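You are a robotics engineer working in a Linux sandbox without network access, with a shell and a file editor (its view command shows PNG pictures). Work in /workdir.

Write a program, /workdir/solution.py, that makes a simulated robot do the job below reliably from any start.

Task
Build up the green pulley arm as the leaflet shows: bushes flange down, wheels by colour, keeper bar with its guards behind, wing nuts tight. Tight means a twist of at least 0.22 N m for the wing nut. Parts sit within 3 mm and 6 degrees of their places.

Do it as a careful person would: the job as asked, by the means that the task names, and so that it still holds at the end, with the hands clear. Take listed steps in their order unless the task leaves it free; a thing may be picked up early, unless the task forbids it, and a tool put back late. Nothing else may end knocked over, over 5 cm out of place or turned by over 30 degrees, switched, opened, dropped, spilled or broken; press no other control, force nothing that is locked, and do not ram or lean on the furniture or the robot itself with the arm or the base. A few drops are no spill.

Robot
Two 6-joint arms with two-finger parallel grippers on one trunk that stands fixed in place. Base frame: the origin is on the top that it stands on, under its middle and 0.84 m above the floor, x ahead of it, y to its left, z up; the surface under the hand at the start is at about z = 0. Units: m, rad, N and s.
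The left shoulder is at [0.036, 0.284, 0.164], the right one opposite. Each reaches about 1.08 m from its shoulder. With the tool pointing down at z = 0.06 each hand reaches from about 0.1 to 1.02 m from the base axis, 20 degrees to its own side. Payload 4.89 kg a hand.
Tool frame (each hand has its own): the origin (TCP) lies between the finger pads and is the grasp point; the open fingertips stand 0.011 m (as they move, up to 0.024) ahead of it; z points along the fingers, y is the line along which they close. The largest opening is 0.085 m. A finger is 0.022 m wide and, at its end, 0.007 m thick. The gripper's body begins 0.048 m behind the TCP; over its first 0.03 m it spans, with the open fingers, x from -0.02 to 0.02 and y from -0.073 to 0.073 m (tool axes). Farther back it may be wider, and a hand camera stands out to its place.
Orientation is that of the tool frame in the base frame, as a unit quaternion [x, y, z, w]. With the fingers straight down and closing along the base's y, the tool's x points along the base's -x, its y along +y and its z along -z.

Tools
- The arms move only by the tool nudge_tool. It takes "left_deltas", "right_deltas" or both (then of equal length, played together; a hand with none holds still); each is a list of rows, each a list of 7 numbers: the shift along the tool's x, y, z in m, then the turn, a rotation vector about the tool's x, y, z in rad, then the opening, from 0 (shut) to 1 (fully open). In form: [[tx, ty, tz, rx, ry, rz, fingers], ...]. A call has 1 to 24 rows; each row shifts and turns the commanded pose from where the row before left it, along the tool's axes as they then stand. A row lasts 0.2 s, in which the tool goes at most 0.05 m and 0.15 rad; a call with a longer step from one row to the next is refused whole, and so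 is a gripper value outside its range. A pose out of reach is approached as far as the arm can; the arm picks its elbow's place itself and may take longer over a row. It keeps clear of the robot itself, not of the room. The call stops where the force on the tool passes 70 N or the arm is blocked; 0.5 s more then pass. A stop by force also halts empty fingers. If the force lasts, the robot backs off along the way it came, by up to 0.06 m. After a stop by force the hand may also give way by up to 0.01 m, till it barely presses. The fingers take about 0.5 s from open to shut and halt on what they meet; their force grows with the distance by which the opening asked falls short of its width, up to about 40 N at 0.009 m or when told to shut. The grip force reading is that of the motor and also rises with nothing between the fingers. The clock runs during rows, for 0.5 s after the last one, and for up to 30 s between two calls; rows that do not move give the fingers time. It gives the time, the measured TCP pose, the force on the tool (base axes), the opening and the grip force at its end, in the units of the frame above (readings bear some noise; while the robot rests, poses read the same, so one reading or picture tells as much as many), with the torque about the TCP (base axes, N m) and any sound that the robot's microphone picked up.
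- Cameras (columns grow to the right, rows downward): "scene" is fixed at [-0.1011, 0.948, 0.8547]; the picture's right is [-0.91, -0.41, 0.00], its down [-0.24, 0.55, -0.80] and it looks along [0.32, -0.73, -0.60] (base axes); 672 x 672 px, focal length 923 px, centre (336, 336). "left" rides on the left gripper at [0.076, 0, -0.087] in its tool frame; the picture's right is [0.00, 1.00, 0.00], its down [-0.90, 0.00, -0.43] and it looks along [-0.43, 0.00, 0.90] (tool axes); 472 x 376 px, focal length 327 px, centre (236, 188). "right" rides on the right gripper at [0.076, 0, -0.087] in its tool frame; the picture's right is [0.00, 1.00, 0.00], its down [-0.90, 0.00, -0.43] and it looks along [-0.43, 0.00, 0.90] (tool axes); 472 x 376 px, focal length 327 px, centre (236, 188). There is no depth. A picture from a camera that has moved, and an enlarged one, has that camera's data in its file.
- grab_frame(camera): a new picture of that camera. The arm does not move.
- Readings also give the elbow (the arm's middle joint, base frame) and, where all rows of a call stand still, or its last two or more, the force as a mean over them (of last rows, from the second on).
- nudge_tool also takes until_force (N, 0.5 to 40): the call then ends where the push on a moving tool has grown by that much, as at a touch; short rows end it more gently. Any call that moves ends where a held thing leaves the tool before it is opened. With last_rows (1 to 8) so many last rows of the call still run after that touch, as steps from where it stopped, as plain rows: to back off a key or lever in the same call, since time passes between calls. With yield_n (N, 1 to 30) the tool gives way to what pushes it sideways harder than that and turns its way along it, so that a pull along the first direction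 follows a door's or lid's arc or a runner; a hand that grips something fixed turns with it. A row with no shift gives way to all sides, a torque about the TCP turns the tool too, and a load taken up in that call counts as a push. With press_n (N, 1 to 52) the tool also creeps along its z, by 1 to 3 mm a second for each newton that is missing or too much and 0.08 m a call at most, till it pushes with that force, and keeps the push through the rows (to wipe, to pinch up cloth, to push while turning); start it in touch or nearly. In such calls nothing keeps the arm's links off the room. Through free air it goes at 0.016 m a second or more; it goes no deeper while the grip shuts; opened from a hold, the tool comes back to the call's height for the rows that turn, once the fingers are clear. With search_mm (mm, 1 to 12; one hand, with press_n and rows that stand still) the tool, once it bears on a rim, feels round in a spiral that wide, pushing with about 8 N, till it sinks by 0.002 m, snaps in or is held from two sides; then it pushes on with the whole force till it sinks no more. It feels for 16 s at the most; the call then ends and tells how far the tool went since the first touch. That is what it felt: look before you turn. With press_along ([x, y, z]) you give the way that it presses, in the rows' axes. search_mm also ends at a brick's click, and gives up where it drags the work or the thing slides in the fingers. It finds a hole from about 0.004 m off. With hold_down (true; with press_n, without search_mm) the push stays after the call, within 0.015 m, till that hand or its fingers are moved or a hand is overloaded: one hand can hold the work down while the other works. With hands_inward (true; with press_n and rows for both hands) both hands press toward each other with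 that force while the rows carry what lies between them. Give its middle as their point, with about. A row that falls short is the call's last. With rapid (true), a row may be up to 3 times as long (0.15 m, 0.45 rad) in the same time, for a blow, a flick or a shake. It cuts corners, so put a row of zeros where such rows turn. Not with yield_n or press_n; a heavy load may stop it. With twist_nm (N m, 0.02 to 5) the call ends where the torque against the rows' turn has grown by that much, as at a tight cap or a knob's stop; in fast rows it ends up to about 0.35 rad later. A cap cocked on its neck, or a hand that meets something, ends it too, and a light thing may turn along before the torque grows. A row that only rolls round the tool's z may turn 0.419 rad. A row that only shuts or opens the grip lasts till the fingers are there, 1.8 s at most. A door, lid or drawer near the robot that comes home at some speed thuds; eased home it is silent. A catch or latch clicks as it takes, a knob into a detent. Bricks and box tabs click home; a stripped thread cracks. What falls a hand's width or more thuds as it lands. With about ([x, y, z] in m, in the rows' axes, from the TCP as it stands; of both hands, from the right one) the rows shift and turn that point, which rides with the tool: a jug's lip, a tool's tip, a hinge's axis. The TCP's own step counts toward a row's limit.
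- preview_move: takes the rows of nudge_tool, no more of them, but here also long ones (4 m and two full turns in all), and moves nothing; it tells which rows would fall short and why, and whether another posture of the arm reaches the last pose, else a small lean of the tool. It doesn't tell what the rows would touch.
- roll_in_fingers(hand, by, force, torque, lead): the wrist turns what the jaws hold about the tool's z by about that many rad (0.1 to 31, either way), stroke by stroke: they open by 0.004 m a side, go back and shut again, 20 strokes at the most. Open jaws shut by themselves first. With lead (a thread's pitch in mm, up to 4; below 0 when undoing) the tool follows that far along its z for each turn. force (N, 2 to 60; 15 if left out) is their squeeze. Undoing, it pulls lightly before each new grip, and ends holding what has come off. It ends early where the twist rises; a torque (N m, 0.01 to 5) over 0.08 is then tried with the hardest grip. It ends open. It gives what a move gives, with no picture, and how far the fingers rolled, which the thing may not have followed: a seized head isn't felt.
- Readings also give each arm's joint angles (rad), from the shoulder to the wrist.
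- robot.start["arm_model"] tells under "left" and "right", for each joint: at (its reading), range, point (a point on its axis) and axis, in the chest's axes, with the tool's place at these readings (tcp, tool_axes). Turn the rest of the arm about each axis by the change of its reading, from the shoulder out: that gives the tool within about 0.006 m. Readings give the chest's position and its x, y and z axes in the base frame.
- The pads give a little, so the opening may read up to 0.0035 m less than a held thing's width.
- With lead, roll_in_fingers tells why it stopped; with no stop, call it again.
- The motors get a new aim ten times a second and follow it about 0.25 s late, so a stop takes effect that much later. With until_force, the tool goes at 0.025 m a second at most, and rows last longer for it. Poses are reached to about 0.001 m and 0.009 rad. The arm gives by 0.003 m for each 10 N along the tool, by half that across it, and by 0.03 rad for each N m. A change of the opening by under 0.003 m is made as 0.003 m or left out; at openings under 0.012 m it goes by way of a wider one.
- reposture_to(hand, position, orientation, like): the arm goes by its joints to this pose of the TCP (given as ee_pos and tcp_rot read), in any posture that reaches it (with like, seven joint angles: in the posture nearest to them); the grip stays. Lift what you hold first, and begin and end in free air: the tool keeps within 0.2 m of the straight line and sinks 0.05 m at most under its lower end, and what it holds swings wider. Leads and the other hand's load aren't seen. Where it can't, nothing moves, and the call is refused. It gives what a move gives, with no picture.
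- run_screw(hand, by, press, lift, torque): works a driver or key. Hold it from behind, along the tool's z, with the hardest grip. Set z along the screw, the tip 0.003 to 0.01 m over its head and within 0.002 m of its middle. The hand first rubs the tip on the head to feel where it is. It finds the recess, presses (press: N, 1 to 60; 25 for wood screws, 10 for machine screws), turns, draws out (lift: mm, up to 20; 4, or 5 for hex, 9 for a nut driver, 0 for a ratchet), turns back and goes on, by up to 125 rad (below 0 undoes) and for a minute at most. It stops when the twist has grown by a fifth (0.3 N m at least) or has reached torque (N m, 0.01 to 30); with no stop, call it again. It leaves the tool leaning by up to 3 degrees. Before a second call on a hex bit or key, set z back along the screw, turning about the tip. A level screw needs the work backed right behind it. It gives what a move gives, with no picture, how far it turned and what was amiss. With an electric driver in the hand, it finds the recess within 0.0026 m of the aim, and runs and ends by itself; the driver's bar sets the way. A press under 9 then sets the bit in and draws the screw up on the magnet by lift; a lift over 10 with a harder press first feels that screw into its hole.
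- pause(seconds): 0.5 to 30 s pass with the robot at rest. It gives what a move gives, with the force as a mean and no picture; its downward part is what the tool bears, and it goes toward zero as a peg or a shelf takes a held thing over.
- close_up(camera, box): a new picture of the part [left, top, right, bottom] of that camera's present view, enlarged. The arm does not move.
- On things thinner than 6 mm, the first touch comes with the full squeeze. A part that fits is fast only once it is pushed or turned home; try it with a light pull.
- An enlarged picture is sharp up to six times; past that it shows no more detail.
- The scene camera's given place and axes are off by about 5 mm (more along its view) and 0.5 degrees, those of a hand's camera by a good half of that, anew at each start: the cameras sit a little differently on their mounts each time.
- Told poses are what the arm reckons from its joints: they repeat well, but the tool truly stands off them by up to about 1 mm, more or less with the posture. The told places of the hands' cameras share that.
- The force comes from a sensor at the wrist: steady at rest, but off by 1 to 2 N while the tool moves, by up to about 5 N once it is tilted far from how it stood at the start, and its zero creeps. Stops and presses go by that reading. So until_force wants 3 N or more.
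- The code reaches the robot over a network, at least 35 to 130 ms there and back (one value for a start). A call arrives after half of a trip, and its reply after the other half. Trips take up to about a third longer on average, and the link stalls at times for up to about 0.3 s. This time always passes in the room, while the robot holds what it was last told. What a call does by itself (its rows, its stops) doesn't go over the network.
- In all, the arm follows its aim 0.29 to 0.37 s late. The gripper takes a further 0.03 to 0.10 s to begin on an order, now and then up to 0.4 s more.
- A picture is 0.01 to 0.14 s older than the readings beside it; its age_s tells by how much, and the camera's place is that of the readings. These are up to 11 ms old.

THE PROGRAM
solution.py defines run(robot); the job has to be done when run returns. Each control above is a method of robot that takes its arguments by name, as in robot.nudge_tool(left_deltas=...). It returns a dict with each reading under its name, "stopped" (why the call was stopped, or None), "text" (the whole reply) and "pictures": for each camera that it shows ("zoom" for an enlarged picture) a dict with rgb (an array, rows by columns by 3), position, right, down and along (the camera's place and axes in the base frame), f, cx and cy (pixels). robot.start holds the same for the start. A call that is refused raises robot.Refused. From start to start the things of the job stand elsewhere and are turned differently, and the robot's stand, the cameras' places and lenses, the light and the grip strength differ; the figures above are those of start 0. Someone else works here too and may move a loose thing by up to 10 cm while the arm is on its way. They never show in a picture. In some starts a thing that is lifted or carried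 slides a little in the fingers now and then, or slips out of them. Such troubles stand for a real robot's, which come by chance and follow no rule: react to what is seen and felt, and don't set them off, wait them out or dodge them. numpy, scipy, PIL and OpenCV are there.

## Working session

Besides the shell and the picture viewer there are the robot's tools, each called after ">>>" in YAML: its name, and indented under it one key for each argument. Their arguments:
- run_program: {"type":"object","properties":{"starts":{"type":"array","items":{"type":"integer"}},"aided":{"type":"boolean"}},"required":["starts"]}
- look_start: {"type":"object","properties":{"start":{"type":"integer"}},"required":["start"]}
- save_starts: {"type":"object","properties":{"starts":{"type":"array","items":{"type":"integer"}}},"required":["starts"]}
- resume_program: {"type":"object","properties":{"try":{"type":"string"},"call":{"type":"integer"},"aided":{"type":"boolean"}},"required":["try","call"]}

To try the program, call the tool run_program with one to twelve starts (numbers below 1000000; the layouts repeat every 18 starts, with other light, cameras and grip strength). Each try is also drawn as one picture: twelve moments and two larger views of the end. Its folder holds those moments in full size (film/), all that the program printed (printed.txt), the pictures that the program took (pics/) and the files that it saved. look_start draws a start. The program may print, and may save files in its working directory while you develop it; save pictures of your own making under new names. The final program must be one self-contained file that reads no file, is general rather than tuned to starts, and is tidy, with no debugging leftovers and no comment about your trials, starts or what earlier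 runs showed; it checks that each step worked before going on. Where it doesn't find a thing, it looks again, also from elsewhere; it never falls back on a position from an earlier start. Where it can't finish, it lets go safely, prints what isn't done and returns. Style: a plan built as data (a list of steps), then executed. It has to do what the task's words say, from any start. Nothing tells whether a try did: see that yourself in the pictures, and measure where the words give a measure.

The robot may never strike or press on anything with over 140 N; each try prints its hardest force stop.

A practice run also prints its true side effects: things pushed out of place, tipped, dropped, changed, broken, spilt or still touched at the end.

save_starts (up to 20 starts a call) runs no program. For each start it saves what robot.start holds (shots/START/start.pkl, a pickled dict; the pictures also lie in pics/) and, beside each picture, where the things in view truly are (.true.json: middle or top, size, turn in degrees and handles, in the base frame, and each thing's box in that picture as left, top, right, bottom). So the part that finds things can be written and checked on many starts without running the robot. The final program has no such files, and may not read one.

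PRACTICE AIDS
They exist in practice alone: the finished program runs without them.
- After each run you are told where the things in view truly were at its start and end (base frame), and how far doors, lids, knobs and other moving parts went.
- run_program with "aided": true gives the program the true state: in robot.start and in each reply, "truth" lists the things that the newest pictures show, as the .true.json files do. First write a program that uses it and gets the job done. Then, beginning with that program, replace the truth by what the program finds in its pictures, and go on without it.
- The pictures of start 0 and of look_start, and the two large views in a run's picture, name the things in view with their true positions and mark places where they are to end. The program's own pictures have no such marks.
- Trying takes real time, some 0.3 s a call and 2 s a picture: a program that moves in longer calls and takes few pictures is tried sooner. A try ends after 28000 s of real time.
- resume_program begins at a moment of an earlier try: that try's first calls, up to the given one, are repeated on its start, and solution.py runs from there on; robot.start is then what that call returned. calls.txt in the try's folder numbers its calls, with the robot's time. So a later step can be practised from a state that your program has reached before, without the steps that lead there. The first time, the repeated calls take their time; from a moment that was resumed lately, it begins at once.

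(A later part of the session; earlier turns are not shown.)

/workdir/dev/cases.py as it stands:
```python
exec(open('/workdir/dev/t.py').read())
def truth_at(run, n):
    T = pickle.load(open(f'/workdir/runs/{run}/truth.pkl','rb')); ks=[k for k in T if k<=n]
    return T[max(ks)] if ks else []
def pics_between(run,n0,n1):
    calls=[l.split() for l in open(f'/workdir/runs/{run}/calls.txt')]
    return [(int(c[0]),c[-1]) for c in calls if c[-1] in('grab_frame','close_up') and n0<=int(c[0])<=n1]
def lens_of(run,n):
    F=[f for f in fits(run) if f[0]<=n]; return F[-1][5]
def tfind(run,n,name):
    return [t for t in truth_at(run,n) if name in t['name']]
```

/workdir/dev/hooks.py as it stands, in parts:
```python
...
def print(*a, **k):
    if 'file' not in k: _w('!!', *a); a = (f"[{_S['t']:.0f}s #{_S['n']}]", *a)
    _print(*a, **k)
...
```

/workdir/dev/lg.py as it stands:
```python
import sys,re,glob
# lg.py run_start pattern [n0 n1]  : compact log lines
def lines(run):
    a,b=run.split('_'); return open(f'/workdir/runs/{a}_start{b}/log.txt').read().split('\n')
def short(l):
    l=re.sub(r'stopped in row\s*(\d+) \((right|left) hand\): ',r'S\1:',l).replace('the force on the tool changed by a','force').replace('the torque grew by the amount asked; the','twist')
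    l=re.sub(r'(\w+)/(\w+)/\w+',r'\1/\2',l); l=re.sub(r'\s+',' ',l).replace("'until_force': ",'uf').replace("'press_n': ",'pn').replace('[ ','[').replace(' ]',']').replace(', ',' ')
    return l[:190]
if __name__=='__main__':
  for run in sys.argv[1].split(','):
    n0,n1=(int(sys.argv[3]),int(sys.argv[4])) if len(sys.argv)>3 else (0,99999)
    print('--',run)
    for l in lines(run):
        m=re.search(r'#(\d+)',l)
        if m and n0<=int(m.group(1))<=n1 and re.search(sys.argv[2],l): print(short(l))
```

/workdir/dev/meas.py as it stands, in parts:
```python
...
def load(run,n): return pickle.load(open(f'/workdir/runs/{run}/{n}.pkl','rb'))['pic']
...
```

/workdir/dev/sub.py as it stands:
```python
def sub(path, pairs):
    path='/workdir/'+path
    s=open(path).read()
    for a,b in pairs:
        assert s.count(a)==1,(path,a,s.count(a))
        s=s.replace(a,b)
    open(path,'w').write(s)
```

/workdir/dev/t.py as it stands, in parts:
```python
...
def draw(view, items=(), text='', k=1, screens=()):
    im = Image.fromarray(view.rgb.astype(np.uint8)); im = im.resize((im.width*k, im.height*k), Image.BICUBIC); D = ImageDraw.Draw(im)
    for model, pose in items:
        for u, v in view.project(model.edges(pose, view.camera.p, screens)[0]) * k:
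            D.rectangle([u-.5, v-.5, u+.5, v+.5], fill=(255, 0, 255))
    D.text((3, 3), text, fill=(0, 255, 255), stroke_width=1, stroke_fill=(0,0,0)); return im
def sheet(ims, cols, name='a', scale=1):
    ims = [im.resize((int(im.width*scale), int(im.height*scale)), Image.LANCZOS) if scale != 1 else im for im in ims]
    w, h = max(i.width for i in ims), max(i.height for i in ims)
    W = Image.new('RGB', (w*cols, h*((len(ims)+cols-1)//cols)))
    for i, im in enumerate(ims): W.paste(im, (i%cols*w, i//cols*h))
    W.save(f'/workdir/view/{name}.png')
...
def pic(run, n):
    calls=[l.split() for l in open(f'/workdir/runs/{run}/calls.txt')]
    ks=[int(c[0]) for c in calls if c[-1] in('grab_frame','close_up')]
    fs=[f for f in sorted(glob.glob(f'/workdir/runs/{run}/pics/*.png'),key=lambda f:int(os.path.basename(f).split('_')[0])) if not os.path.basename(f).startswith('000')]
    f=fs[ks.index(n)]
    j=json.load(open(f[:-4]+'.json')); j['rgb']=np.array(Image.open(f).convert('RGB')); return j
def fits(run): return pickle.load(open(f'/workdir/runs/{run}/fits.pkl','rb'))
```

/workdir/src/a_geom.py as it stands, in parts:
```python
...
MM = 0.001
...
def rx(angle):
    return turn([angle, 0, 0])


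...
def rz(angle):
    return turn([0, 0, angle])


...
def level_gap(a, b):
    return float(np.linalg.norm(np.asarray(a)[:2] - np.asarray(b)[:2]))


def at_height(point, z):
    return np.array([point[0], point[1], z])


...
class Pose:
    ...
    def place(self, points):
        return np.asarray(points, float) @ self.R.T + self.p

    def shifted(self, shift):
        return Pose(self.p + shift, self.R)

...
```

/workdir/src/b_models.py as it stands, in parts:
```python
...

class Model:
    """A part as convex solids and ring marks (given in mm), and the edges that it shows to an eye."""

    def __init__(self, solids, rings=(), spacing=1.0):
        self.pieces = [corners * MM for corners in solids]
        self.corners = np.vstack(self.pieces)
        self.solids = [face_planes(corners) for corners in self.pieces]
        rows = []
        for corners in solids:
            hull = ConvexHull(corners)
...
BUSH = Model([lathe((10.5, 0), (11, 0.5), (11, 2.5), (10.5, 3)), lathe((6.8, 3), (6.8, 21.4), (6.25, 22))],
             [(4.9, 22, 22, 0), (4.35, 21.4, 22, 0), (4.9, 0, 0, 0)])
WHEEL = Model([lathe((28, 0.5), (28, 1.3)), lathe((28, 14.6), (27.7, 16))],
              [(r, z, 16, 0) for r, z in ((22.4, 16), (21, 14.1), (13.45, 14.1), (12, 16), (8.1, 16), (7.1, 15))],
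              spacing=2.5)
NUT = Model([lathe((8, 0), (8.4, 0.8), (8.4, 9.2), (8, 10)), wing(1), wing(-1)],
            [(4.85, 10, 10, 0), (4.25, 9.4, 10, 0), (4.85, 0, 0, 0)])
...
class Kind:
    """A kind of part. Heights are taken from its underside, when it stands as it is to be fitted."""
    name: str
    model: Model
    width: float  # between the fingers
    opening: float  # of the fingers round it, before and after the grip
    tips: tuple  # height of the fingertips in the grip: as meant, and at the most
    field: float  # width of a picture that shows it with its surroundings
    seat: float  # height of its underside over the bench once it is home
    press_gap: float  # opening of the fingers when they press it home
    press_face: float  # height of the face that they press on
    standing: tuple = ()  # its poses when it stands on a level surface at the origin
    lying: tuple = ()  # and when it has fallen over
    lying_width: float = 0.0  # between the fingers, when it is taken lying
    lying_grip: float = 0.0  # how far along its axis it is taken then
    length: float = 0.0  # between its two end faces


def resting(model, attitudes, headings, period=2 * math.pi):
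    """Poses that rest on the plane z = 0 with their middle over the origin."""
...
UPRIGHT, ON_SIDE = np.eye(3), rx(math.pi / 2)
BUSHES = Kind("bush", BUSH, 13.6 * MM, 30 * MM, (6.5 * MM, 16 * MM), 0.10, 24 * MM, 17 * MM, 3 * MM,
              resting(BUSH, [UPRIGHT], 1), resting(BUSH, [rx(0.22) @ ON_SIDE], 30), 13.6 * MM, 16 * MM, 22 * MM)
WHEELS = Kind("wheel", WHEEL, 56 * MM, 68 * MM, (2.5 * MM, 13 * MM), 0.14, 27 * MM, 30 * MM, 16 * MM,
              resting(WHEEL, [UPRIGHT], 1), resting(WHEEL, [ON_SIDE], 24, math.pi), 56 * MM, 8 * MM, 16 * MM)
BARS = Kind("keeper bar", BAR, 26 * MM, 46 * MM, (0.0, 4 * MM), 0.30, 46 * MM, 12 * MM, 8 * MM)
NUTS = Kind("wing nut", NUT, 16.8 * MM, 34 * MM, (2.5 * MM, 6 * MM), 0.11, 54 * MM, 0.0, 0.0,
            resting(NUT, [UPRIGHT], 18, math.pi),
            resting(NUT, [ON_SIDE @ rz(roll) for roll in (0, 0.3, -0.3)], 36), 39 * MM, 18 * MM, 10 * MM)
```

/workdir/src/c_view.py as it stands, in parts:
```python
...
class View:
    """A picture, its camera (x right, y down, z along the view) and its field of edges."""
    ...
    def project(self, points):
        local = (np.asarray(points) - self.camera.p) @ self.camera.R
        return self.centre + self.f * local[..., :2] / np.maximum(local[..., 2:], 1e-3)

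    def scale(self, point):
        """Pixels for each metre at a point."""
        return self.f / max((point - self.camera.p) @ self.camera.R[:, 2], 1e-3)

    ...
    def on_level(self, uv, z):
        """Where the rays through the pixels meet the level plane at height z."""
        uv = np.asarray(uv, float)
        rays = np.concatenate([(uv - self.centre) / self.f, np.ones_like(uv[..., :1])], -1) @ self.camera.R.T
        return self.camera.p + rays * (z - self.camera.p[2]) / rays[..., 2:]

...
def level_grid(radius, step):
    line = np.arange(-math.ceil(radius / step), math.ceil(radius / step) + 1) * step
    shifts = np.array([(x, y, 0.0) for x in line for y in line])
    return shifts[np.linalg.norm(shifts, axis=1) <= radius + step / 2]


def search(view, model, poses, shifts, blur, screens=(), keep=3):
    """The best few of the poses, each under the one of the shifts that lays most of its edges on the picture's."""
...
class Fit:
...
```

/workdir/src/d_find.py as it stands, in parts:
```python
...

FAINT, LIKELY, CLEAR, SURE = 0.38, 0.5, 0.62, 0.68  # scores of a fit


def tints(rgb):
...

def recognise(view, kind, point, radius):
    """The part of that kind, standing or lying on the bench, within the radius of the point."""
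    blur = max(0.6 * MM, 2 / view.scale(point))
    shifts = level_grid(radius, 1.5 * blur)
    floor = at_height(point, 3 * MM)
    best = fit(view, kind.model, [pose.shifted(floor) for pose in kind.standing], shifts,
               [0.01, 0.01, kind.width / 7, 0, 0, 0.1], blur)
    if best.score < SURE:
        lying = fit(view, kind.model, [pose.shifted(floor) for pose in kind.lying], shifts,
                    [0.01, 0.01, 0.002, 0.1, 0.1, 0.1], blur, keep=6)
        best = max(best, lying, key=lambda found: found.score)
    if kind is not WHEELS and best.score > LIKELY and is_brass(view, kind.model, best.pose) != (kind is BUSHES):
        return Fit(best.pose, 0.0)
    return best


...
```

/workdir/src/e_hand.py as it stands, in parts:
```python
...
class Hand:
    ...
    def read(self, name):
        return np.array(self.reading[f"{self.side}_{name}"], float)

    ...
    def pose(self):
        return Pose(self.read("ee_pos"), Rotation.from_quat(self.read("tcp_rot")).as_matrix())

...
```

```bash
cd /workdir && python3 - <<'EOF'
exec(open('/workdir/dev/cases.py').read())
C=[('67',309,'yellow'),('67',544,'blue'),('72',432,'blue'),('73',237,'yellow'),('73',468,'blue'),('75',222,'yellow'),('80',327,'blue'),('83',319,'yellow'),('83',508,'blue'),('86',251,'yellow'),('86',480,'blue')]
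ims=[]
for s,n,c in C:
    run='022_start'+s
    g=[k for k,w in pics_between(run,n,n+30) if w=='grab_frame'][0]
    t=[t for t in tfind(run,g,'wheel') if c in t['name']]
    v=View(pic(run,g),lens_of(run,g))
    if not t: print(s,n,'none'); continue
    p=np.array(t[0]['centre'])
    uv=v.project(p); print(s,g,c,p,t[0].get('tilt'))
    im=Image.fromarray(v.rgb.astype(np.uint8)).crop((int(uv[0]-60),int(uv[1]-60),int(uv[0]+60),int(uv[1]+60))).resize((300,300),Image.BICUBIC)
    ImageDraw.Draw(im).text((3,3),f'{s} #{g} {c}',fill=(0,255,255)); ims.append(im)
sheet(ims,4)
EOF
```

```text
67 314 yellow [0.219 0.012 0.022] 34
67 549 blue [ 0.297 -0.007  0.037] 0
72 437 blue [ 0.292 -0.043  0.021] 31
73 242 yellow [0.386 0.229 0.02 ] 19
73 473 blue [ 0.27  -0.099  0.021] 31
75 227 yellow [0.284 0.127 0.017] 21
80 332 blue [ 0.232 -0.08   0.017] 19
83 324 yellow [0.361 0.132 0.021] 20
83 513 blue [ 0.282 -0.149  0.017] 20
86 256 yellow [0.282 0.162 0.017] 19
86 485 blue [ 0.281 -0.047  0.017] 161
```

View /workdir/view/a.png

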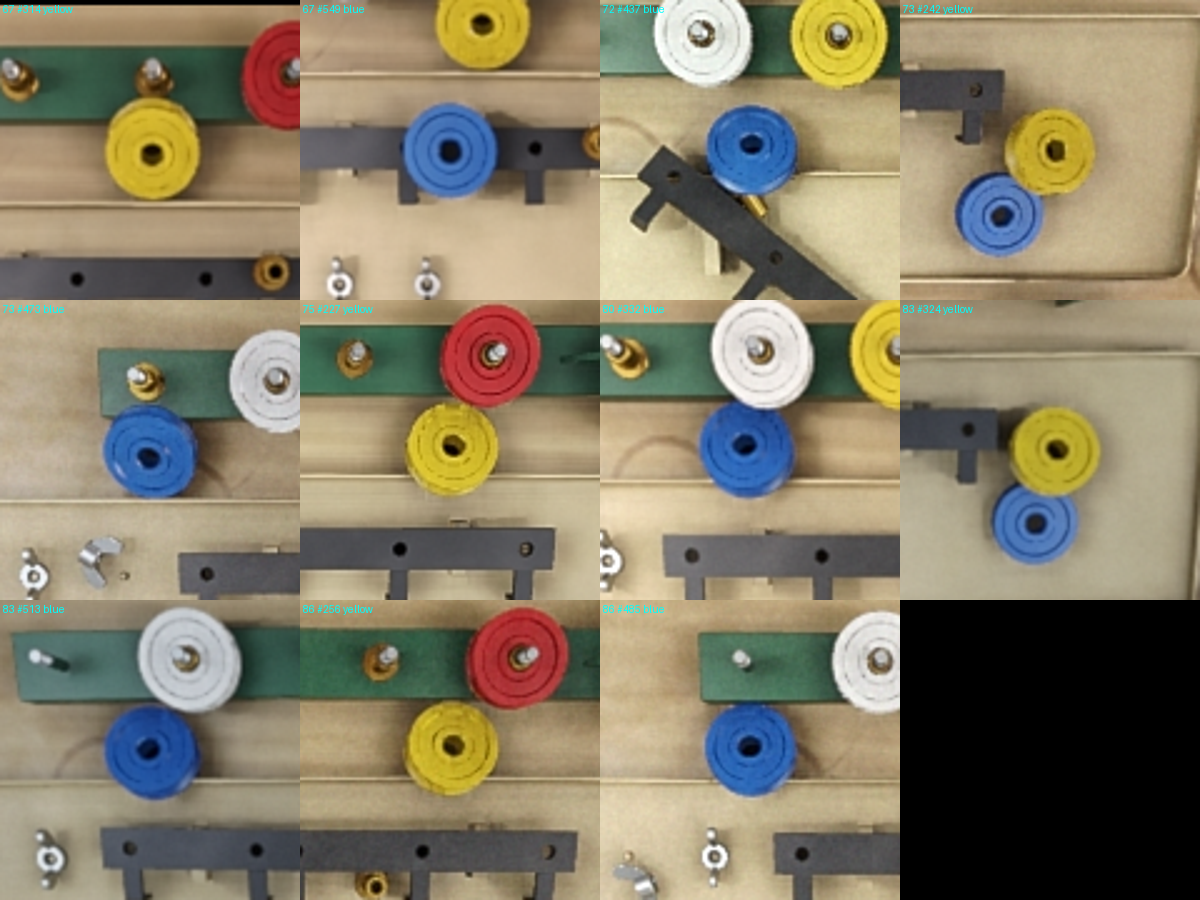

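```bash
cd /workdir && python3 - <<'EOF'
exec(open('/workdir/dev/cases.py').read())
C=[('67',149,'bush'),('83',170,'bush'),('72',140,'bush'),('86',120,'bush'),('56',692,'nut'),('67',901,'nut'),('72',920,'nut'),('73',849,'nut'),('80',650,'nut'),('83',700,'nut'),('83',755,'nut'),('86',750,'nut')]
ims=[]
for s,n,c in C:
    run='022_start'+s
    g=[k for k,w in pics_between(run,n,n+90) if w=='grab_frame'][0]
    ts=[t for t in tfind(run,g,c)]
    v=View(pic(run,g),lens_of(run,g))
    ts=[t for t in ts if t.get('tilt',0)>20 or (c=='bush' and t['centre'][2]>0.038)]
    print(s,g,c,[(t['centre'],t.get('tilt')) for t in ts])
    for t in ts[:2]:
        p=np.array(t['centre']); uv=v.project(p)
        im=Image.fromarray(v.rgb.astype(np.uint8)).crop((int(uv[0]-45),int(uv[1]-45),int(uv[0]+45),int(uv[1]+45))).resize((240,240),Image.BICUBIC)
        ImageDraw.Draw(im).text((3,3),f'{s} #{g} {c}',fill=(0,255,255)); ims.append(im)
sheet(ims,5)
EOF
```

```text
67 154 bush [([0.291, 0.085, 0.04], 0)]
83 175 bush [([0.355, -0.101, 0.04], 0)]
72 153 bush [([0.323, -0.029, 0.013], 102)]
86 129 bush []
56 697 nut [([0.282, 0.012, 0.009], 82)]
67 906 nut [([0.22, -0.155, 0.007], 116)]
72 925 nut [([0.417, -0.078, 0.011], 121), ([0.338, -0.142, 0.011], 121)]
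73 854 nut [([0.27, -0.09, 0.038], 142), ([0.341, -0.133, 0.011], 121)]
80 651 nut [([0.324, -0.223, 0.012], 90)]
83 705 nut []
83 759 nut []
86 758 nut [([0.268, 0.22, 0.008], 90), ([0.277, 0.08, 0.008], 90)]
```

View /workdir/view/a.png

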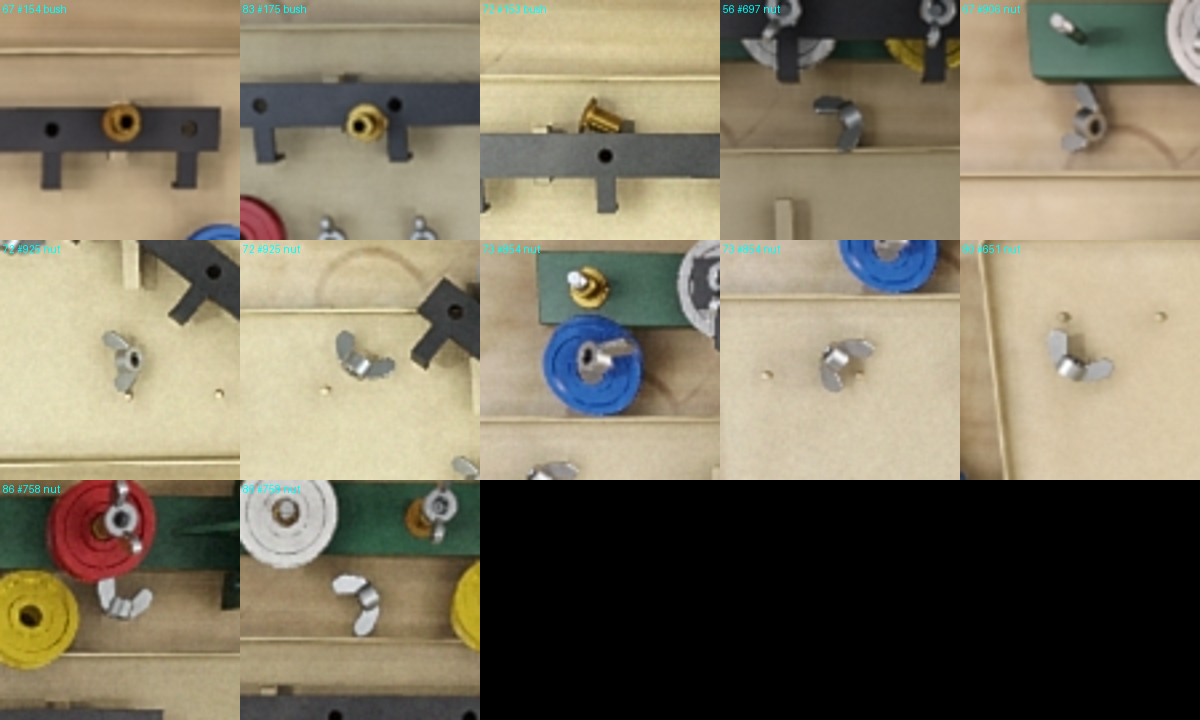

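```bash
cd /workdir && python3 dev/lg.py 022_80 'find_part|stand_up|pick_up|set_down|move_out|!!|take' 568 588 | cut -c1-170; python3 dev/lg.py 022_83 'find_part|stand_up|pick_up|set_down|move_out|!!|take' 618 631 | cut -c1-170; python3 - <<'EOF'
exec(open('/workdir/dev/cases.py').read())
for s,n in (('80',582),('83',626),('83',750),('83',776)):
    print(s,n,[(t['centre'],t.get('tilt')) for t in tfind('022_start'+s,n,'nut')])
EOF
```

```text
-- 022_80
 680.1 #568 FIT recognise/find_part NUT 0.22 [314.8 -235.8 1.6] tilt 0.0 hd 122.7
 680.1 #568 FIT recognise/find_part NUT 0.71 [318.9 -239.5 9.6] tilt 90.8 hd -125.6
 712.4 #588 _dsend/set_jaws p [314.2 -236.2 37.3] ln [-0.2 -0.1] yw 55.0 j -0.77 F [-0.2 0.0 -0.2] Tz -0.01 w 26.5 
 712.4 #588 !! screw the wing nut tight on stud 3: the fingers did not close on the wing nut
-- 022_83
 703.8 #619 FIT take/fetch NUT 0.81 [433.9 -73.5 3.4] tilt 0.0 hd 1.7
 719.2 #631 _dsend/set_jaws p [433.9 -73.2 47.2] ln [0.1 0.1] yw 1.7 j 0.45 F [0.6 -0.6 0.8] Tz 0.03 w 0.0 
 719.2 #631 !! screw the wing nut tight on stud 1: the fingers did not close on the wing nut
80 582 [([0.18, 0.093, 0.07], 0), ([0.181, 0.013, 0.07], 0), ([0.299, -0.173, 0.015], 0), ([0.315, -0.226, 0.033], 89)]
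83 626 [([0.434, -0.074, 0.015], 0), ([0.433, -0.133, 0.015], 0), ([0.348, -0.223, 0.015], 0), ([0.348, -0.281, 0.015], 0)]
83 750 [([0.434, -0.074, 0.015], 0), ([0.227, 0.044, 0.07], 0), ([0.229, -0.116, 0.07], 0), ([0.228, -0.036, 0.07], 0)]
83 776 [([0.433, -0.073, 0.015], 0), ([0.227, 0.044, 0.07], 0), ([0.229, -0.116, 0.07], 0), ([0.228, -0.036, 0.07], 0)]
```

```bash
cd /workdir && python3 dev/lg.py 022_83 '.' 612 633 | cut -c1-170;  python3 dev/lg.py 022_80 '.' 569 590 | cut -c1-170
```

```text
-- 022_83
 695.7 #612 FIT recognise/survey NUT 0.72 [349.5 -222.6 1.2] tilt 0.0 hd 0.2
 695.7 #613 FIT recognise/survey NUT 0.66 [434.9 -72.6 2.5] tilt 0.0 hd 1.7
 695.7 #613 FIT recognise/survey NUT 0.29 [440. -94.9 11.6] tilt 88.4 hd -173.3
 695.7 #614 FIT recognise/survey NUT 0.71 [434.6 -132.1 1.6] tilt 0.0 hd -0.2
 700.6 #615 _dsend/move p [475.1 -72.8 125.6] ln [0. -0.2] yw 0.1 j 0.45 F [-0.2 -0.4 0.6] Tz 0.03 w 33.6 
 700.6 #616 FIT recognise/find_part NUT 0.69 [433.8 -73.6 3.3] tilt 0.0 hd 1.5
 700.6 #616 YAW 2
 702.2 #617 _dsend/move p [434. -73.1 124.7] ln [0.1 0.1] yw 1.4 j 0.46 F [0.7 -0.7 0.7] Tz 0.01 w 33.6 
 703.8 #618 _dsend/move p [433.5 -73.8 75.4] ln [0. -0.] yw 1.4 j 0.46 F [0.2 -0.9 0.5] Tz 0.02 w 33.6 
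 703.8 #619 FIT take/fetch NUT 0.81 [433.9 -73.5 3.4] tilt 0.0 hd 1.7
 705.0 #620 _dsend/move p [434.5 -73.7 58.] ln [0. -0.] yw 1.4 j 0.46 F [-0.1 -0.8 0.3] Tz 0.05 w 33.6 
 707.1 #621 _dsend/feel {uf4} p [434.2 -73.5 47.8] ln [0. -0.] yw 1.4 j 0.46 F [0.3 -0.4 1.4] Tz 0.04 w 33.6 S7:forces much as 
 708.0 #622 _dsend/move p [434.1 -73.5 49.9] ln [0. -0.] yw 1.4 j 0.46 F [0.2 -0.9 0.9] Tz 0.04 w 33.6 
 709.2 #623 _dsend/move p [434.4 -73.3 124.3] ln [-0. 0.1] yw 1.7 j 0.45 F [0.5 -0.6 0.1] Tz -0.01 w 12.7 
 710.1 #624 _dsend/move p [434.5 -73.5 125.8] ln [-0. 0.1] yw 1.7 j 0.45 F [0.4 -0.8 0.2] Tz 0.0 w 12.7 
 711.3 #625 _dsend/move p [433.3 -74. 73.2] ln [-0.3 -0.3] yw 1.3 j 0.46 F [-0.1 -1.1 0.6] Tz 0.0 w 12.7 
 712.5 #626 _dsend/move p [434. -73.3 63.] ln [0.1 0.1] yw 1.7 j 0.45 F [0.5 -0.2 0.5] Tz 0.02 w 12.7 
 713.6 #627 _dsend/move p [433.7 -73.4 61.] ln [0.1 0.] yw 1.3 j 0.46 F [0.3 -0.3 0.8] Tz 0.03 w 12.7 
 714.8 #628 _dsend/move p [433.6 -73.5 57.9] ln [0.1 0.] yw 1.7 j 0.45 F [0.5 -1.0 0.8] Tz 0.02 w 12.7 
 717.1 #629 _dsend/feel {uf4} p [433.9 -73.1 47.2] ln [0.1 0.1] yw 1.7 j 0.45 F [0.7 -0.1 1.9] Tz 0.04 w 12.3 S9:forces much as 
 718.0 #630 _dsend/move p [433.9 -73.2 47.2] ln [0.1 0.1] yw 1.7 j 0.45 F [0.8 -0.5 1.6] Tz 0.04 w 12.7 
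 719.2 #631 _dsend/set_jaws p [433.9 -73.2 47.2] ln [0.1 0.1] yw 1.7 j 0.45 F [0.6 -0.6 0.8] Tz 0.03 w 0.0 
 719.2 #631 !! screw the wing nut tight on stud 1: the fingers did not close on the wing nut
 720.4 #632 _dsend/set_jaws p [433.9 -73.2 47.2] ln [0.1 0.1] yw 1.7 j 0.45 F [0.8 -0.5 0.9] Tz 0.03 w 16.0 
 721.5 #633 _dsend/move p [433.7 -73.5 125.3] ln [0.1 0.] yw 1.7 j 0.45 F [-0.1 -1.0 0.4] Tz 0.02 w 16.0 
 721.5 #633 == STEP screw the wing nut tight on stud 1
-- 022_80
 684.1 #569 _dsend/move p [303.9 -229. 124.8] ln [-8.4 5.] yw -35.7 j 0.94 F [0.4 0.4 0.2] Tz -0.03 w 44.8 
 685.2 #570 _dsend/move p [306.2 -226.5 61.7] ln [-8.5 5.1] yw -35.1 j 0.94 F [0.1 0.8 1.0] Tz -0.03 w 44.8 
 686.2 #571 _dsend/move p [306. -226.5 58.1] ln [-8.2 4.5] yw -35.1 j 0.94 F [-0.2 0.4 0.8] Tz 0.0 w 44.8 
 687.4 #572 _dsend/move p [305.2 -227.3 56.] ln [-7.7 4.8] yw -35.6 j 0.94 F [0.2 0.4 0.3] Tz -0.01 w 44.8 
 688.5 #573 _dsend/move p [306. -226.7 53.] ln [-8.5 5.] yw -35.5 j 0.95 F [0.2 -0.3 0.7] Tz -0.01 w 44.8 
 689.6 #574 _dsend/move p [305.9 -226.7 53.] ln [-8.2 4.5] yw -35.1 j 0.94 F [0.1 -0.1 0.5] Tz -0.01 w 44.8 
 690.7 #575 _dsend/move p [305. -226.9 54.1] ln [-7.9 5.3] yw -35.5 j 0.94 F [-0.2 0.1 1.0] Tz -0.01 w 44.8 
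 694.2 #576 _dsend/feel {uf4} p [305.4 -227. 29.5] ln [-7.9 5.3] yw -35.5 j 0.94 F [0.2 0.3 1.1] Tz -0.03 w 44.8 S15:forces much as
 695.1 #577 _dsend/move p [305.1 -227.2 31.6] ln [-7.9 5.3] yw -35.5 j 0.94 F [0.1 0.0 0.5] Tz -0.04 w 44.8 
 697.0 #578 _dsend/move p [304.2 -227.3 124.4] ln [-7.8 5.] yw -35.5 j 0.94 F [0.0 0.3 0.1] Tz -0.03 w 26.5 
 700.3 #579 _dsend/move p [315.7 -236.2 125.] ln [-0.2 0.2] yw 54.6 j -0.77 F [-0.1 0.1 -0.3] Tz 0.0 w 26.5 
 701.4 #580 _dsend/move p [314.2 -237.2 69.] ln [-0.1 -0.1] yw 54.9 j -0.78 F [0.2 0.4 -0.1] Tz 0.0 w 26.5 
 702.5 #581 _dsend/move p [315.3 -236.4 60.2] ln [-0.1 -0.1] yw 54.8 j -0.77 F [0.1 0.1 -0.1] Tz 0.01 w 26.5 
 703.6 #582 _dsend/move p [314.4 -236.9 57.1] ln [-0.1 -0.1] yw 54.8 j -0.77 F [-0.2 0.3 -0.1] Tz 0.01 w 26.5 
 704.7 #583 _dsend/move p [315.1 -236.7 54.6] ln [0.3 0.] yw 54.4 j -0.77 F [-0.2 0.0 -0.1] Tz 0.02 w 26.5 
 706.0 #584 _dsend/move p [315.1 -236.7 54.5] ln [0.3 0.] yw 54.4 j -0.77 F [0.0 0.1 0.0] Tz 0.02 w 26.5 
 707.1 #585 _dsend/move p [314.9 -235.8 54.5] ln [-0.2 -0.1] yw 55.0 j -0.77 F [-0.1 0.1 -0.4] Tz 0.01 w 26.5 
 710.0 #586 _dsend/feel {uf4} p [314.2 -236. 36.4] ln [-0.2 -0.1] yw 54.9 j -0.77 F [0.1 0.1 0.1] Tz 0.01 w 26.5 S11:forces much as
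 710.9 #587 _dsend/move p [314.2 -236.2 37.4] ln [-0.2 -0.1] yw 55.0 j -0.77 F [-0.1 0.1 -0.1] Tz -0.02 w 26.5 
 712.4 #588 _dsend/set_jaws p [314.2 -236.2 37.3] ln [-0.2 -0.1] yw 55.0 j -0.77 F [-0.2 0.0 -0.2] Tz -0.01 w 26.5 
 712.4 #588 !! screw the wing nut tight on stud 3: the fingers did not close on the wing nut
 713.5 #589 _dsend/set_jaws p [314.2 -236.2 37.3] ln [-0.2 -0.1] yw 55.0 j -0.77 F [-0.2 -0.1 0.1] Tz -0.02 w 42.4 
 714.6 #590 _dsend/move p [314.8 -236.3 125.] ln [-0.2 -0.1] yw 54.9 j -0.77 F [0.2 -0.2 -0.5] Tz -0.03 w 42.4 
 714.6 #590 == STEP screw the wing nut tight on stud 3
```

```bash
cd /workdir && python3 - <<'EOF'
exec(open('/workdir/dev/cases.py').read())
ims=[]
for s,n in [('75',457),('73',512),('86',577),('56',490),('80',461),('83',580)]:
    run='022_start'+s
    g=[k for k,w in pics_between(run,n,n+90) if w=='grab_frame']
    v=View(pic(run,g[0]),lens_of(run,g[0])); g0=g[0]
    for k in g[:3]:
        vv=View(pic(run,k),lens_of(run,k))
        if vv.camera.p[2]>0.45: v,g0=vv,k; break
    print(s,g0,[(t['centre'],t.get('tilt'),t['yaw']) for t in tfind(run,g0,'bar')])
    ims.append(draw(v,[],f'{s} #{g0}'))
sheet(ims,3,scale=0.85)
EOF
```

```text
75 462 [([0.271, 0.015, 0.039], 6, -86.0)]
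73 517 [([0.357, 0.055, 0.018], 0, -90.0)]
86 579 [([0.356, 0.105, 0.018], 0, -90.0)]
56 495 [([0.317, 0.07, 0.013], 5, -85.0)]
80 466 [([0.302, 0.003, 0.018], 0, -89.0)]
83 585 [([0.354, -0.045, 0.018], 0, -91.0)]
```

View /workdir/view/a.png

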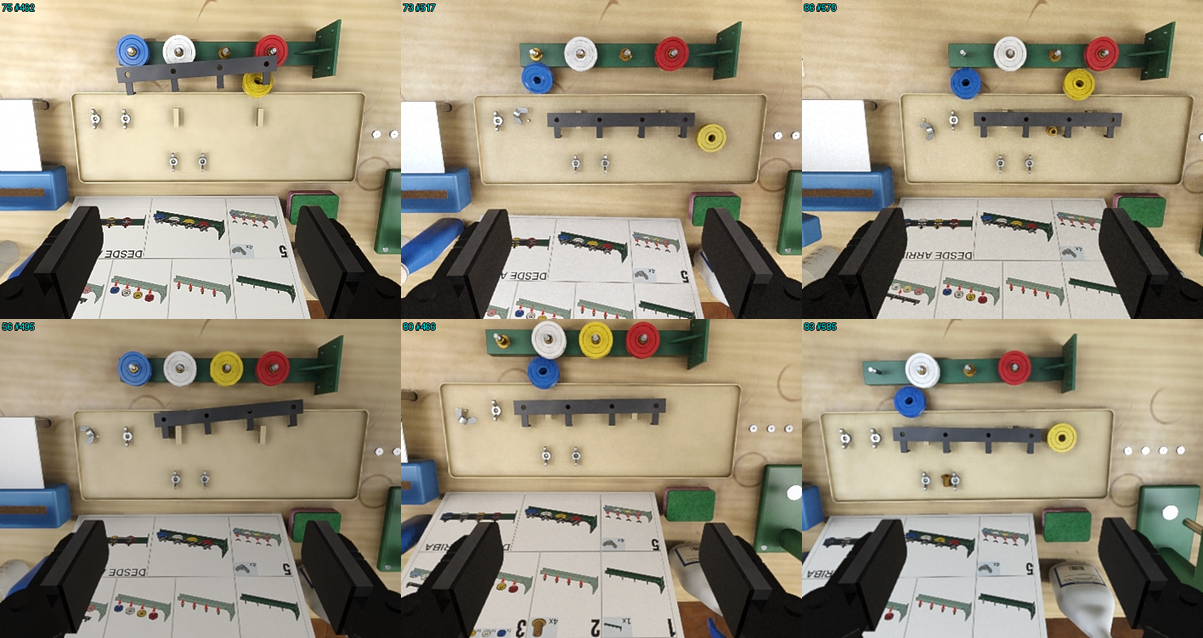

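```bash
cd /workdir && python3 dev/lg.py 022_73 'FIT|HELD|!!|feel|DROP' 498 576 | cut -c1-150; python3 - <<'EOF'
exec(open('/workdir/dev/cases.py').read())
T=pickle.load(open('/workdir/runs/022_start73/truth.pkl','rb')); last=None
for n in sorted(T):
    if 498<n<580:
        b=[(t['centre'],t.get('tilt'),t['yaw']) for t in T[n] if 'bar' in t['name']]
        if b and b!=last: print(n,b); last=b
EOF
```

```text
-- 022_73
 533.7 #498 FIT recognise/survey WHEEL 0.87 [382.9 232.5 3.2] tilt 0.0 hd -0.6
 533.7 #498 !! fit the wheel on stud 4: no loose blue wheel was found
 533.7 #498 !! FAILED fit the wheel on stud 4
 536.3 #500 FIT recognise_strip/find_bar BAR 0.81 [345.6 55. 20.3] tilt 0.0 hd -90.0
 540.6 #502 FIT find_bar/fetch BAR 0.78 [345.1 54.3 18.7] tilt 0.6 hd -90.0
 543.1 #505 FIT take/fetch BAR 0.80 [345.4 54.6 19.] tilt 0.6 hd -90.0
 548.0 #507 _dsend/feel {uf4} p [345.8 54.3 42.7] ln [0.1 0.1] yw -90.2 j 2.36 F [0.5 -0.3 -0.3] Tz 0.01 w 46.4 
 549.6 #508 DROP keeper bar row 0 of 3
 555.0 #512 FIT measure_stud/hold_over STUD_END 0.67 [231.4 62.8 62.] tilt 0.0 hd 0.0
 555.0 #512 !! fit the keeper bar: the keeper bar is no longer in the fingers
 559.9 #515 FIT seen_on_stud/resume BAR 0.18 [228.8 21.6 42.1] tilt 0.5 hd -90.2
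 562.8 #517 FIT recognise_strip/find_bar BAR 0.79 [346.4 54.7 20.2] tilt 0.0 hd -90.0
 567.2 #519 FIT find_bar/fetch BAR 0.79 [346. 54.3 18.8] tilt 0.5 hd -90.1
 569.8 #522 FIT take/fetch BAR 0.79 [346. 54.5 19.1] tilt 0.5 hd -90.0
 574.5 #524 _dsend/feel {uf4} p [345.9 54.9 43.5] ln [0.2 0.] yw -89.7 j 2.35 F [0.1 -0.5 -0.2] Tz 0.01 w 46.1 
 579.6 #529 FIT measure_stud/hold_over STUD_END 0.39 [233.8 65.2 62.] tilt 0.0 hd 0.0
 583.5 #531 FIT recognise_strip/find_arm ARM 0.15 [466. -151.9 0.3] tilt 0.0 hd 107.4
 583.5 #531 FIT find_arm/hold_over ARM 0.56 [230.9 22.4 -1.2] tilt 0.0 hd -90.4
 589.6 #533 FIT recognise_strip/find_arm ARM 0.34 [489.9 -371.9 1.1] tilt 0.0 hd -87.9
 589.6 #533 FIT find_arm/hold_over ARM 0.58 [231. 101. 0.1] tilt 0.0 hd -90.1
 595.7 #535 FIT recognise_strip/find_arm ARM 0.10 [430.2 389. 0.3] tilt 0.0 hd -155.8
 595.7 #535 FIT find_arm/hold_over ARM 0.40 [230.5 22. -1.2] tilt 0.0 hd -90.4
 602.7 #537 FIT find_arm/hold_over ARM 0.49 [231.3 102.3 -0.9] tilt 0.0 hd -90.8
 607.7 #539 FIT find_arm/hold_over ARM 0.42 [231.5 -57.3 -0.2] tilt 0.0 hd -89.8
 612.0 #541 FIT recognise_strip/find_arm ARM 0.19 [507.9 -310.1 0.1] tilt 0.0 hd -83.7
 612.0 #541 FIT recognise_strip/find_arm ARM 0.32 [479.2 421.9 -0.] tilt 0.0 hd -179.3
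 612.0 #541 FIT recognise_strip/find_arm ARM 0.17 [532.9 -225.7 0.1] tilt 0.0 hd 120.1
 612.0 #541 FIT find_arm/hold_over ARM 0.48 [230.8 21.8 -1.3] tilt 0.0 hd -90.3
 621.3 #543 FIT measure_stud/hold_over STUD_END 0.68 [231.6 142.7 62.] tilt 0.0 hd 0.0
 621.3 #544 FIT measure_held/g BAR 0.69 [267.4 91.7 101.6] tilt 1.8 hd -89.6
 621.3 #544 HELD [0. 0.2 23.5] [0.4 1.9]
 629.0 #551 _dsend/feel {uf5} p [230.1 101.9 79.8] ln [0.8 -1.6] yw -90.0 j 2.59 F [0.3 2.4 -0.5] Tz 0.07 w 25.9 S2:forces much as 
 630.5 #552 _dsend/feel {uf11} p [229.7 102. 79.5] ln [0.6 -1.7] yw -89.8 j 2.59 F [0.0 -0.4 1.3] Tz 0.08 w 25.9 S5:forces much as 
 640.1 #558 FIT seen_on_stud/fit_part BAR 0.43 [232.2 100.3 56.7] tilt 2.5 hd -90.5
 647.1 #564 _dsend/feel {uf5} p [231.2 100.9 98.8] ln [0.1 -0.] yw 0.0 j 1.00 F [0.8 0.1 1.5] Tz 0.01 w 11.5 S3:forces much as 
 662.4 #575 FIT seen_on_stud/fit_part BAR 0.43 [232.1 100.2 53.9] tilt 3.3 hd -90.7
 662.4 #575 !! fit the keeper bar: the keeper bar is not home
499 [([0.356, 0.055, 0.018], 0, -90.0)]
508 [([0.357, 0.055, 0.018], 0, -90.0)]
526 [([0.357, 0.055, 0.038], 0, -90.0)]
527 [([0.357, 0.055, 0.1], 0, -90.0)]
528 [([0.277, 0.012, 0.099], 0, -90.0)]
530 [([0.295, 0.051, 0.426], 12, 0.0)]
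531 [([0.295, 0.052, 0.426], 12, 0.0)]
532 [([0.324, -0.109, 0.265], 12, 0.0)]
534 [([0.325, 0.191, 0.265], 12, 0.0)]
536 [([0.244, -0.109, 0.266], 13, 0.0)]
538 [([0.244, 0.191, 0.265], 13, 0.0)]
540 [([0.354, 0.031, 0.426], 12, 0.0)]
542 [([0.278, 0.092, 0.1], 0, -90.0)]
545 [([0.242, 0.103, 0.1], 2, -90.0)]
546 [([0.243, 0.104, 0.07], 6, -90.0)]
548 [([0.243, 0.103, 0.07], 5, -90.0)]
550 [([0.243, 0.103, 0.07], 6, -90.0)]
551 [([0.242, 0.102, 0.063], 9, -90.0)]
552 [([0.241, 0.102, 0.062], 9, -90.0)]
553 [([0.241, 0.102, 0.066], 9, -90.0)]
554 [([0.241, 0.102, 0.065], 8, -90.0)]
555 [([0.241, 0.102, 0.062], 9, -90.0)]
569 [([0.242, 0.101, 0.062], 9, -90.0)]
571 [([0.242, 0.102, 0.062], 9, -90.0)]
572 [([0.241, 0.102, 0.062], 9, -90.0)]
```

```bash
cd /workdir && cp -r src dev/src_v1 && python3 - <<'EOF'
import re,glob
mx={}
for run in sorted(glob.glob('/workdir/runs/02[01]_*')):
    for l in open(run+'/log.txt'):
        if 'move/align' in l:
            who=l.split()[2]; f=[float(x) for x in re.search(r'F \[(.*?)\]',l).group(1).split(',')]
            mx.setdefault(who,[]).append(f[2])
for k,v in mx.items(): print(k,len(v),min(v),sorted(v)[-6:])
EOF
cat dev/sub.py
```

```text
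move/align/hold_over 1042 -1.5 [1.1, 1.2, 1.2, 1.2, 1.2, 1.3]
move/align/press_home 334 -0.9 [1.1, 1.2, 1.2, 1.2, 1.2, 1.2]
move/align/screw_down 309 -1.3 [1.1, 1.1, 1.1, 1.2, 1.3, 1.4]
move/align/stand_up 41 -1.1 [0.5, 0.6, 0.6, 0.6, 0.7, 0.7]
def sub(path, pairs):
    path='/workdir/'+path
    s=open(path).read()
    for a,b in pairs:
        assert s.count(a)==1,(path,a,s.count(a))
        s=s.replace(a,b)
    open(path,'w').write(s)
```

```bash
cd /workdir && python3 - <<'EOF'
exec(open('/workdir/dev/sub.py').read())
sub('src/b_models.py',[
('''class Model:
''','''def inside(points, solids, margin):
    """Which points lie in one of the convex solids, or within the margin of it."""
    return np.any([(points @ planes[:, :3].T + planes[:, 3]).max(axis=1) < margin for planes in solids], axis=0)


class Model:
'''),
('''    lying: tuple = ()  # and when it has fallen over
''','''    lying: tuple = ()  # and when it has fallen over or is propped up
'''),
('''    length: float = 0.0  # between its two end faces
''',''),
('''resting(BUSH, [rx(0.22) @ ON_SIDE], 30), 13.6 * MM, 16 * MM, 22 * MM)''','''resting(BUSH, [rx(0.22) @ ON_SIDE], 30), 13.6 * MM, 16 * MM)'''),
('''resting(WHEEL, [UPRIGHT], 1), resting(WHEEL, [ON_SIDE], 24, math.pi), 56 * MM, 8 * MM, 16 * MM)''',
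'''resting(WHEEL, [UPRIGHT], 1),
              resting(WHEEL, [rx(0.33), rx(0.56)], 16) + resting(WHEEL, [ON_SIDE], 24, math.pi), 56 * MM, 8 * MM)'''),
('''resting(NUT, [ON_SIDE @ rz(roll) for roll in (0, 0.3, -0.3)], 36), 39 * MM, 18 * MM, 10 * MM)''',
'''resting(NUT, [ON_SIDE, ON_SIDE @ rz(0.3), ON_SIDE @ rz(-0.3), rx(0.54) @ ON_SIDE], 36), 39 * MM, 18 * MM)'''),
])
sub('src/d_find.py',[
('''FAINT, LIKELY, CLEAR, SURE = 0.38, 0.5, 0.62, 0.68  # scores of a fit
''','''FAINT, LIKELY, CLEAR, SURE = 0.38, 0.5, 0.62, 0.68  # scores of a fit
FLOORS = (3 * MM, 27 * MM, 48 * MM)  # heights of the tray's floor, and of what else a part may come to lie on
'''),
('''def recognise(view, kind, point, radius):
    """The part of that kind, standing or lying on the bench, within the radius of the point."""
    blur = max(0.6 * MM, 2 / view.scale(point))
    shifts = level_grid(radius, 1.5 * blur)
    floor = at_height(point, 3 * MM)
    best = fit(view, kind.model, [pose.shifted(floor) for pose in kind.standing], shifts,
               [0.01, 0.01, kind.width / 7, 0, 0, 0.1], blur)
    if best.score < SURE:
        lying = fit(view, kind.model, [pose.shifted(floor) for pose in kind.lying], shifts,
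                    [0.01, 0.01, 0.002, 0.1, 0.1, 0.1], blur, keep=6)
        best = max(best, lying, key=lambda found: found.score)
''','''def recognise(view, kind, point, radius, floors):
    """The part of that kind that shows within the radius of the point, and rests on one of the floors."""
    blur = max(0.6 * MM, 2 / view.scale(point))
    shifts = level_grid(radius, 1.5 * blur)
    best = Fit(None, -1.0)
    for floor in floors:
        origin = at_height(view.on_level(view.project(point), floor + 15 * MM), floor)
        for poses, sway, keep in ((kind.standing, 0, 3), (kind.lying, 0.1, 6)):
            if best.score < SURE:
                found = fit(view, kind.model, [pose.shifted(origin) for pose in poses], shifts,
                            [0.01, 0.01, kind.width / 7, sway, sway, 0.1], blur, keep=keep)
                best = max(best, found, key=lambda one: one.score)
'''),
])
EOF
cat > dev/rec_test.py <<'EOF'
exec(open('/workdir/dev/cases.py').read())
import multiprocessing as mp
KIND={'wheel':WHEELS,'bush':BUSHES,'nut':NUTS}
MID={'wheel':8,'bush':11,'nut':10.5}
def collect(prefix, odd):
    out=[]
    for d in sorted(glob.glob(f'/workdir/runs/{prefix}_*')):
        run=os.path.basename(d); T=pickle.load(open(d+'/truth.pkl','rb')); seen=set(); cnt={}
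        for f in fits(run):
            n=f[0]
            if not f[7].startswith('recognise/') or n in seen or n not in T: continue
            seen.add(n); k=f[1].lower()
            for t in T[n]:
                if k not in t['name']: continue
                c=np.array(t['centre']); tilt=t.get('tilt',0)
                fitted=tilt<5 and c[2]>0.03 and c[0]<0.26
                isodd=(tilt>5 or c[2]>0.02) and not fitted
                if level_gap(c,f[2])<0.03 and not fitted and isodd==odd:
                    key=(k,tuple((c*100).round()),f[7]); cnt[key]=cnt.get(key,0)+1
                    if cnt[key]<=(4 if odd else 1): out.append((run,n,k,c,tilt,f[5],f[7].split('/')[1]))
    return out
_fit=fit
def one(case):
    run,n,k,c,tilt,lens,who=case; kind=KIND[k]; v=View(pic(run,n),lens); sc=[]
    global fit
    def fit(*a,**kw):
        r=_fit(*a,**kw); sc.append(r.score); return r
    point=v.on_level(v.size/2,0.018); t0=time.process_time()
    if level_gap(v.on_level(v.project(c),0.018),point)>0.016: point=v.on_level(v.project(c),0.018)+[0.004,0.004,0]
    r=recognise(v,kind,point,14*MM,FLOORS)
    e=(r.pose.place([0,0,MID[k]*MM])-c)*1000
    return f"{run[9:]} #{n} {who[:4]} {k} z{c[2]*1000:.0f} t{tilt} -> {r.score:.2f} t{math.degrees(r.pose.tilt):.0f} e{e.round(0).astype(int)} {' '.join(f'{s:.2f}'[1:] for s in sc)} {time.process_time()-t0:.1f}s"
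if __name__=='__main__':
    C=[c for c in collect(sys.argv[1],sys.argv[2]=='odd') if c[2] in sys.argv[3]]
    with mp.Pool(8) as P:
        for l in P.map(one,C): print(l)
EOF
nproc; time python3 dev/rec_test.py 022 odd wheel
```

```text
2
67 #317 surv wheel z22 t34 -> 0.83 t34 e[0 1 1] .38 .83 0.9s
67 #325 surv wheel z22 t34 -> 0.80 t34 e[0 1 1] .38 .80 0.9s
67 #334 surv wheel z22 t34 -> 0.77 t34 e[0 0 0] .34 .77 1.0s
67 #341 surv wheel z22 t34 -> 0.76 t34 e[0 1 1] .31 .76 0.9s
67 #550 surv wheel z37 t0 -> 0.97 t0 e[0 0 1] .97 0.0s
67 #552 find wheel z37 t0 -> 0.86 t0 e[ 0  0 -1] .28 .39 .86 0.6s
67 #555 surv wheel z37 t0 -> 0.93 t0 e[0 0 0] .93 0.0s
67 #557 find wheel z37 t0 -> 0.86 t0 e[0 0 0] .27 .45 .86 0.6s
67 #560 surv wheel z37 t0 -> 0.89 t0 e[ 0  0 -1] .44 .67 .89 1.0s
67 #568 surv wheel z37 t0 -> 0.88 t0 e[ 0  0 -2] .47 .63 .88 0.9s
67 #598 find wheel z37 t0 -> 0.86 t0 e[0 0 0] .31 .47 .86 0.7s
67 #603 find wheel z37 t0 -> 0.89 t0 e[0 1 0] .30 .48 .89 0.7s
72 #438 surv wheel z21 t31 -> 0.75 t31 e[0 1 0] .41 .75 0.9s
72 #445 surv wheel z21 t31 -> 0.79 t30 e[0 1 0] .43 .79 0.8s
72 #452 surv wheel z21 t31 -> 0.75 t30 e[ 0  1 -1] .32 .75 0.9s
72 #459 surv wheel z21 t31 -> 0.74 t31 e[0 1 0] .22 .74 0.8s
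73 #244 surv wheel z20 t19 -> 0.80 t19 e[ 1 -1  1] .35 .80 0.9s
73 #251 surv wheel z20 t19 -> 0.78 t19 e[0 0 0] .34 .78 0.9s
73 #265 surv wheel z20 t19 -> 0.85 t19 e[1 0 1] .41 .85 0.9s
73 #278 surv wheel z20 t19 -> 0.89 t20 e[1 0 0] .39 .89 0.9s
73 #474 surv wheel z21 t31 -> 0.85 t31 e[1 1 2] .44 .85 0.9s
73 #478 surv wheel z21 t31 -> 0.81 t31 e[1 1 2] .41 .81 0.9s
73 #482 surv wheel z21 t31 -> 0.73 t31 e[ 1  1 -1] .42 .73 0.9s
73 #492 surv wheel z21 t31 -> 0.68 t31 e[0 0 1] .34 .68 0.8s
75 #229 surv wheel z17 t21 -> 0.80 t21 e[0 0 0] .39 .80 0.9s
75 #235 surv wheel z17 t21 -> 0.82 t20 e[-1  0  0] .52 .82 0.9s
75 #238 find wheel z17 t21 -> 0.86 t20 e[0 0 0] .55 .86 0.9s
75 #248 surv wheel z17 t21 -> 0.79 t21 e[0 0 0] .41 .79 0.9s
75 #254 surv wheel z17 t21 -> 0.80 t20 e[0 0 0] .43 .80 0.9s
80 #333 surv wheel z17 t19 -> 0.77 t19 e[-1 -2 -1] .35 .77 0.9s
80 #339 surv wheel z17 t19 -> 0.76 t19 e[-1 -3 -2] .37 .76 0.9s
80 #345 surv wheel z17 t19 -> 0.76 t18 e[-1 -2 -1] .45 .76 0.9s
80 #359 surv wheel z17 t19 -> 0.75 t18 e[-1 -2 -1] .39 .75 0.9s
83 #325 surv wheel z21 t20 -> 0.89 t20 e[0 1 1] .44 .89 0.8s
83 #333 surv wheel z21 t20 -> 0.92 t20 e[0 1 1] .49 .92 0.8s
83 #342 surv wheel z21 t20 -> 0.78 t20 e[0 0 1] .31 .78 0.9s
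83 #349 surv wheel z21 t20 -> 0.88 t20 e[0 1 1] .55 .88 0.8s
83 #356 find wheel z21 t20 -> 0.93 t20 e[0 0 0] .49 .93 0.8s
83 #394 find wheel z21 t20 -> 0.93 t20 e[0 0 0] .51 .93 0.8s
83 #446 find wheel z21 t20 -> 0.92 t20 e[0 0 0] .48 .92 0.8s
83 #514 surv wheel z17 t20 -> 0.78 t19 e[ 1  0 -3] .36 .78 0.8s
83 #518 surv wheel z17 t20 -> 0.79 t19 e[ 2  0 -2] .38 .79 0.9s
83 #522 surv wheel z17 t20 -> 0.77 t19 e[1 1 0] .52 .77 0.9s
83 #524 find wheel z17 t20 -> 0.82 t19 e[1 0 0] .62 .82 0.8s
83 #533 surv wheel z17 t20 -> 0.78 t19 e[ 1  0 -2] .34 .78 0.9s
83 #543 find wheel z17 t20 -> 0.83 t19 e[1 0 0] .60 .83 0.8s
83 #562 find wheel z17 t20 -> 0.83 t19 e[1 0 0] .60 .83 0.9s
86 #258 surv wheel z17 t19 -> 0.72 t20 e[-1 -1  0] .34 .72 0.9s
86 #265 surv wheel z17 t19 -> 0.73 t19 e[-1  0 -1] .38 .73 0.9s
86 #280 surv wheel z17 t19 -> 0.71 t20 e[-1 -1  0] .47 .71 0.9s
86 #290 surv wheel z17 t19 -> 0.60 t19 e[ 0  0 -2] .29 .60 .26 .50 .25 .54 2.8s
86 #301 find wheel z17 t19 -> 0.82 t20 e[-1 -1 -1] .63 .82 0.9s
86 #354 find wheel z17 t19 -> 0.82 t20 e[-1 -1 -1] .63 .82 0.8s
86 #407 find wheel z17 t19 -> 0.82 t20 e[-1 -1 -1] .62 .82 0.8s
86 #486 surv wheel z17 t161 -> 0.78 t19 e[ 0 -1 -1] .41 .78 0.9s
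86 #493 surv wheel z17 t161 -> 0.81 t18 e[ 0  0 -1] .44 .81 0.8s
86 #495 find wheel z17 t161 -> 0.84 t19 e[-1 -1 -1] .63 .84 0.8s
86 #504 surv wheel z17 t161 -> 0.77 t19 e[ 0 -1 -1] .48 .77 0.9s
86 #511 surv wheel z17 t161 -> 0.81 t18 e[ 0 -1 -1] .45 .81 0.9s
real	0m28.394s
user	0m46.722s
sys	0m7.707s
```

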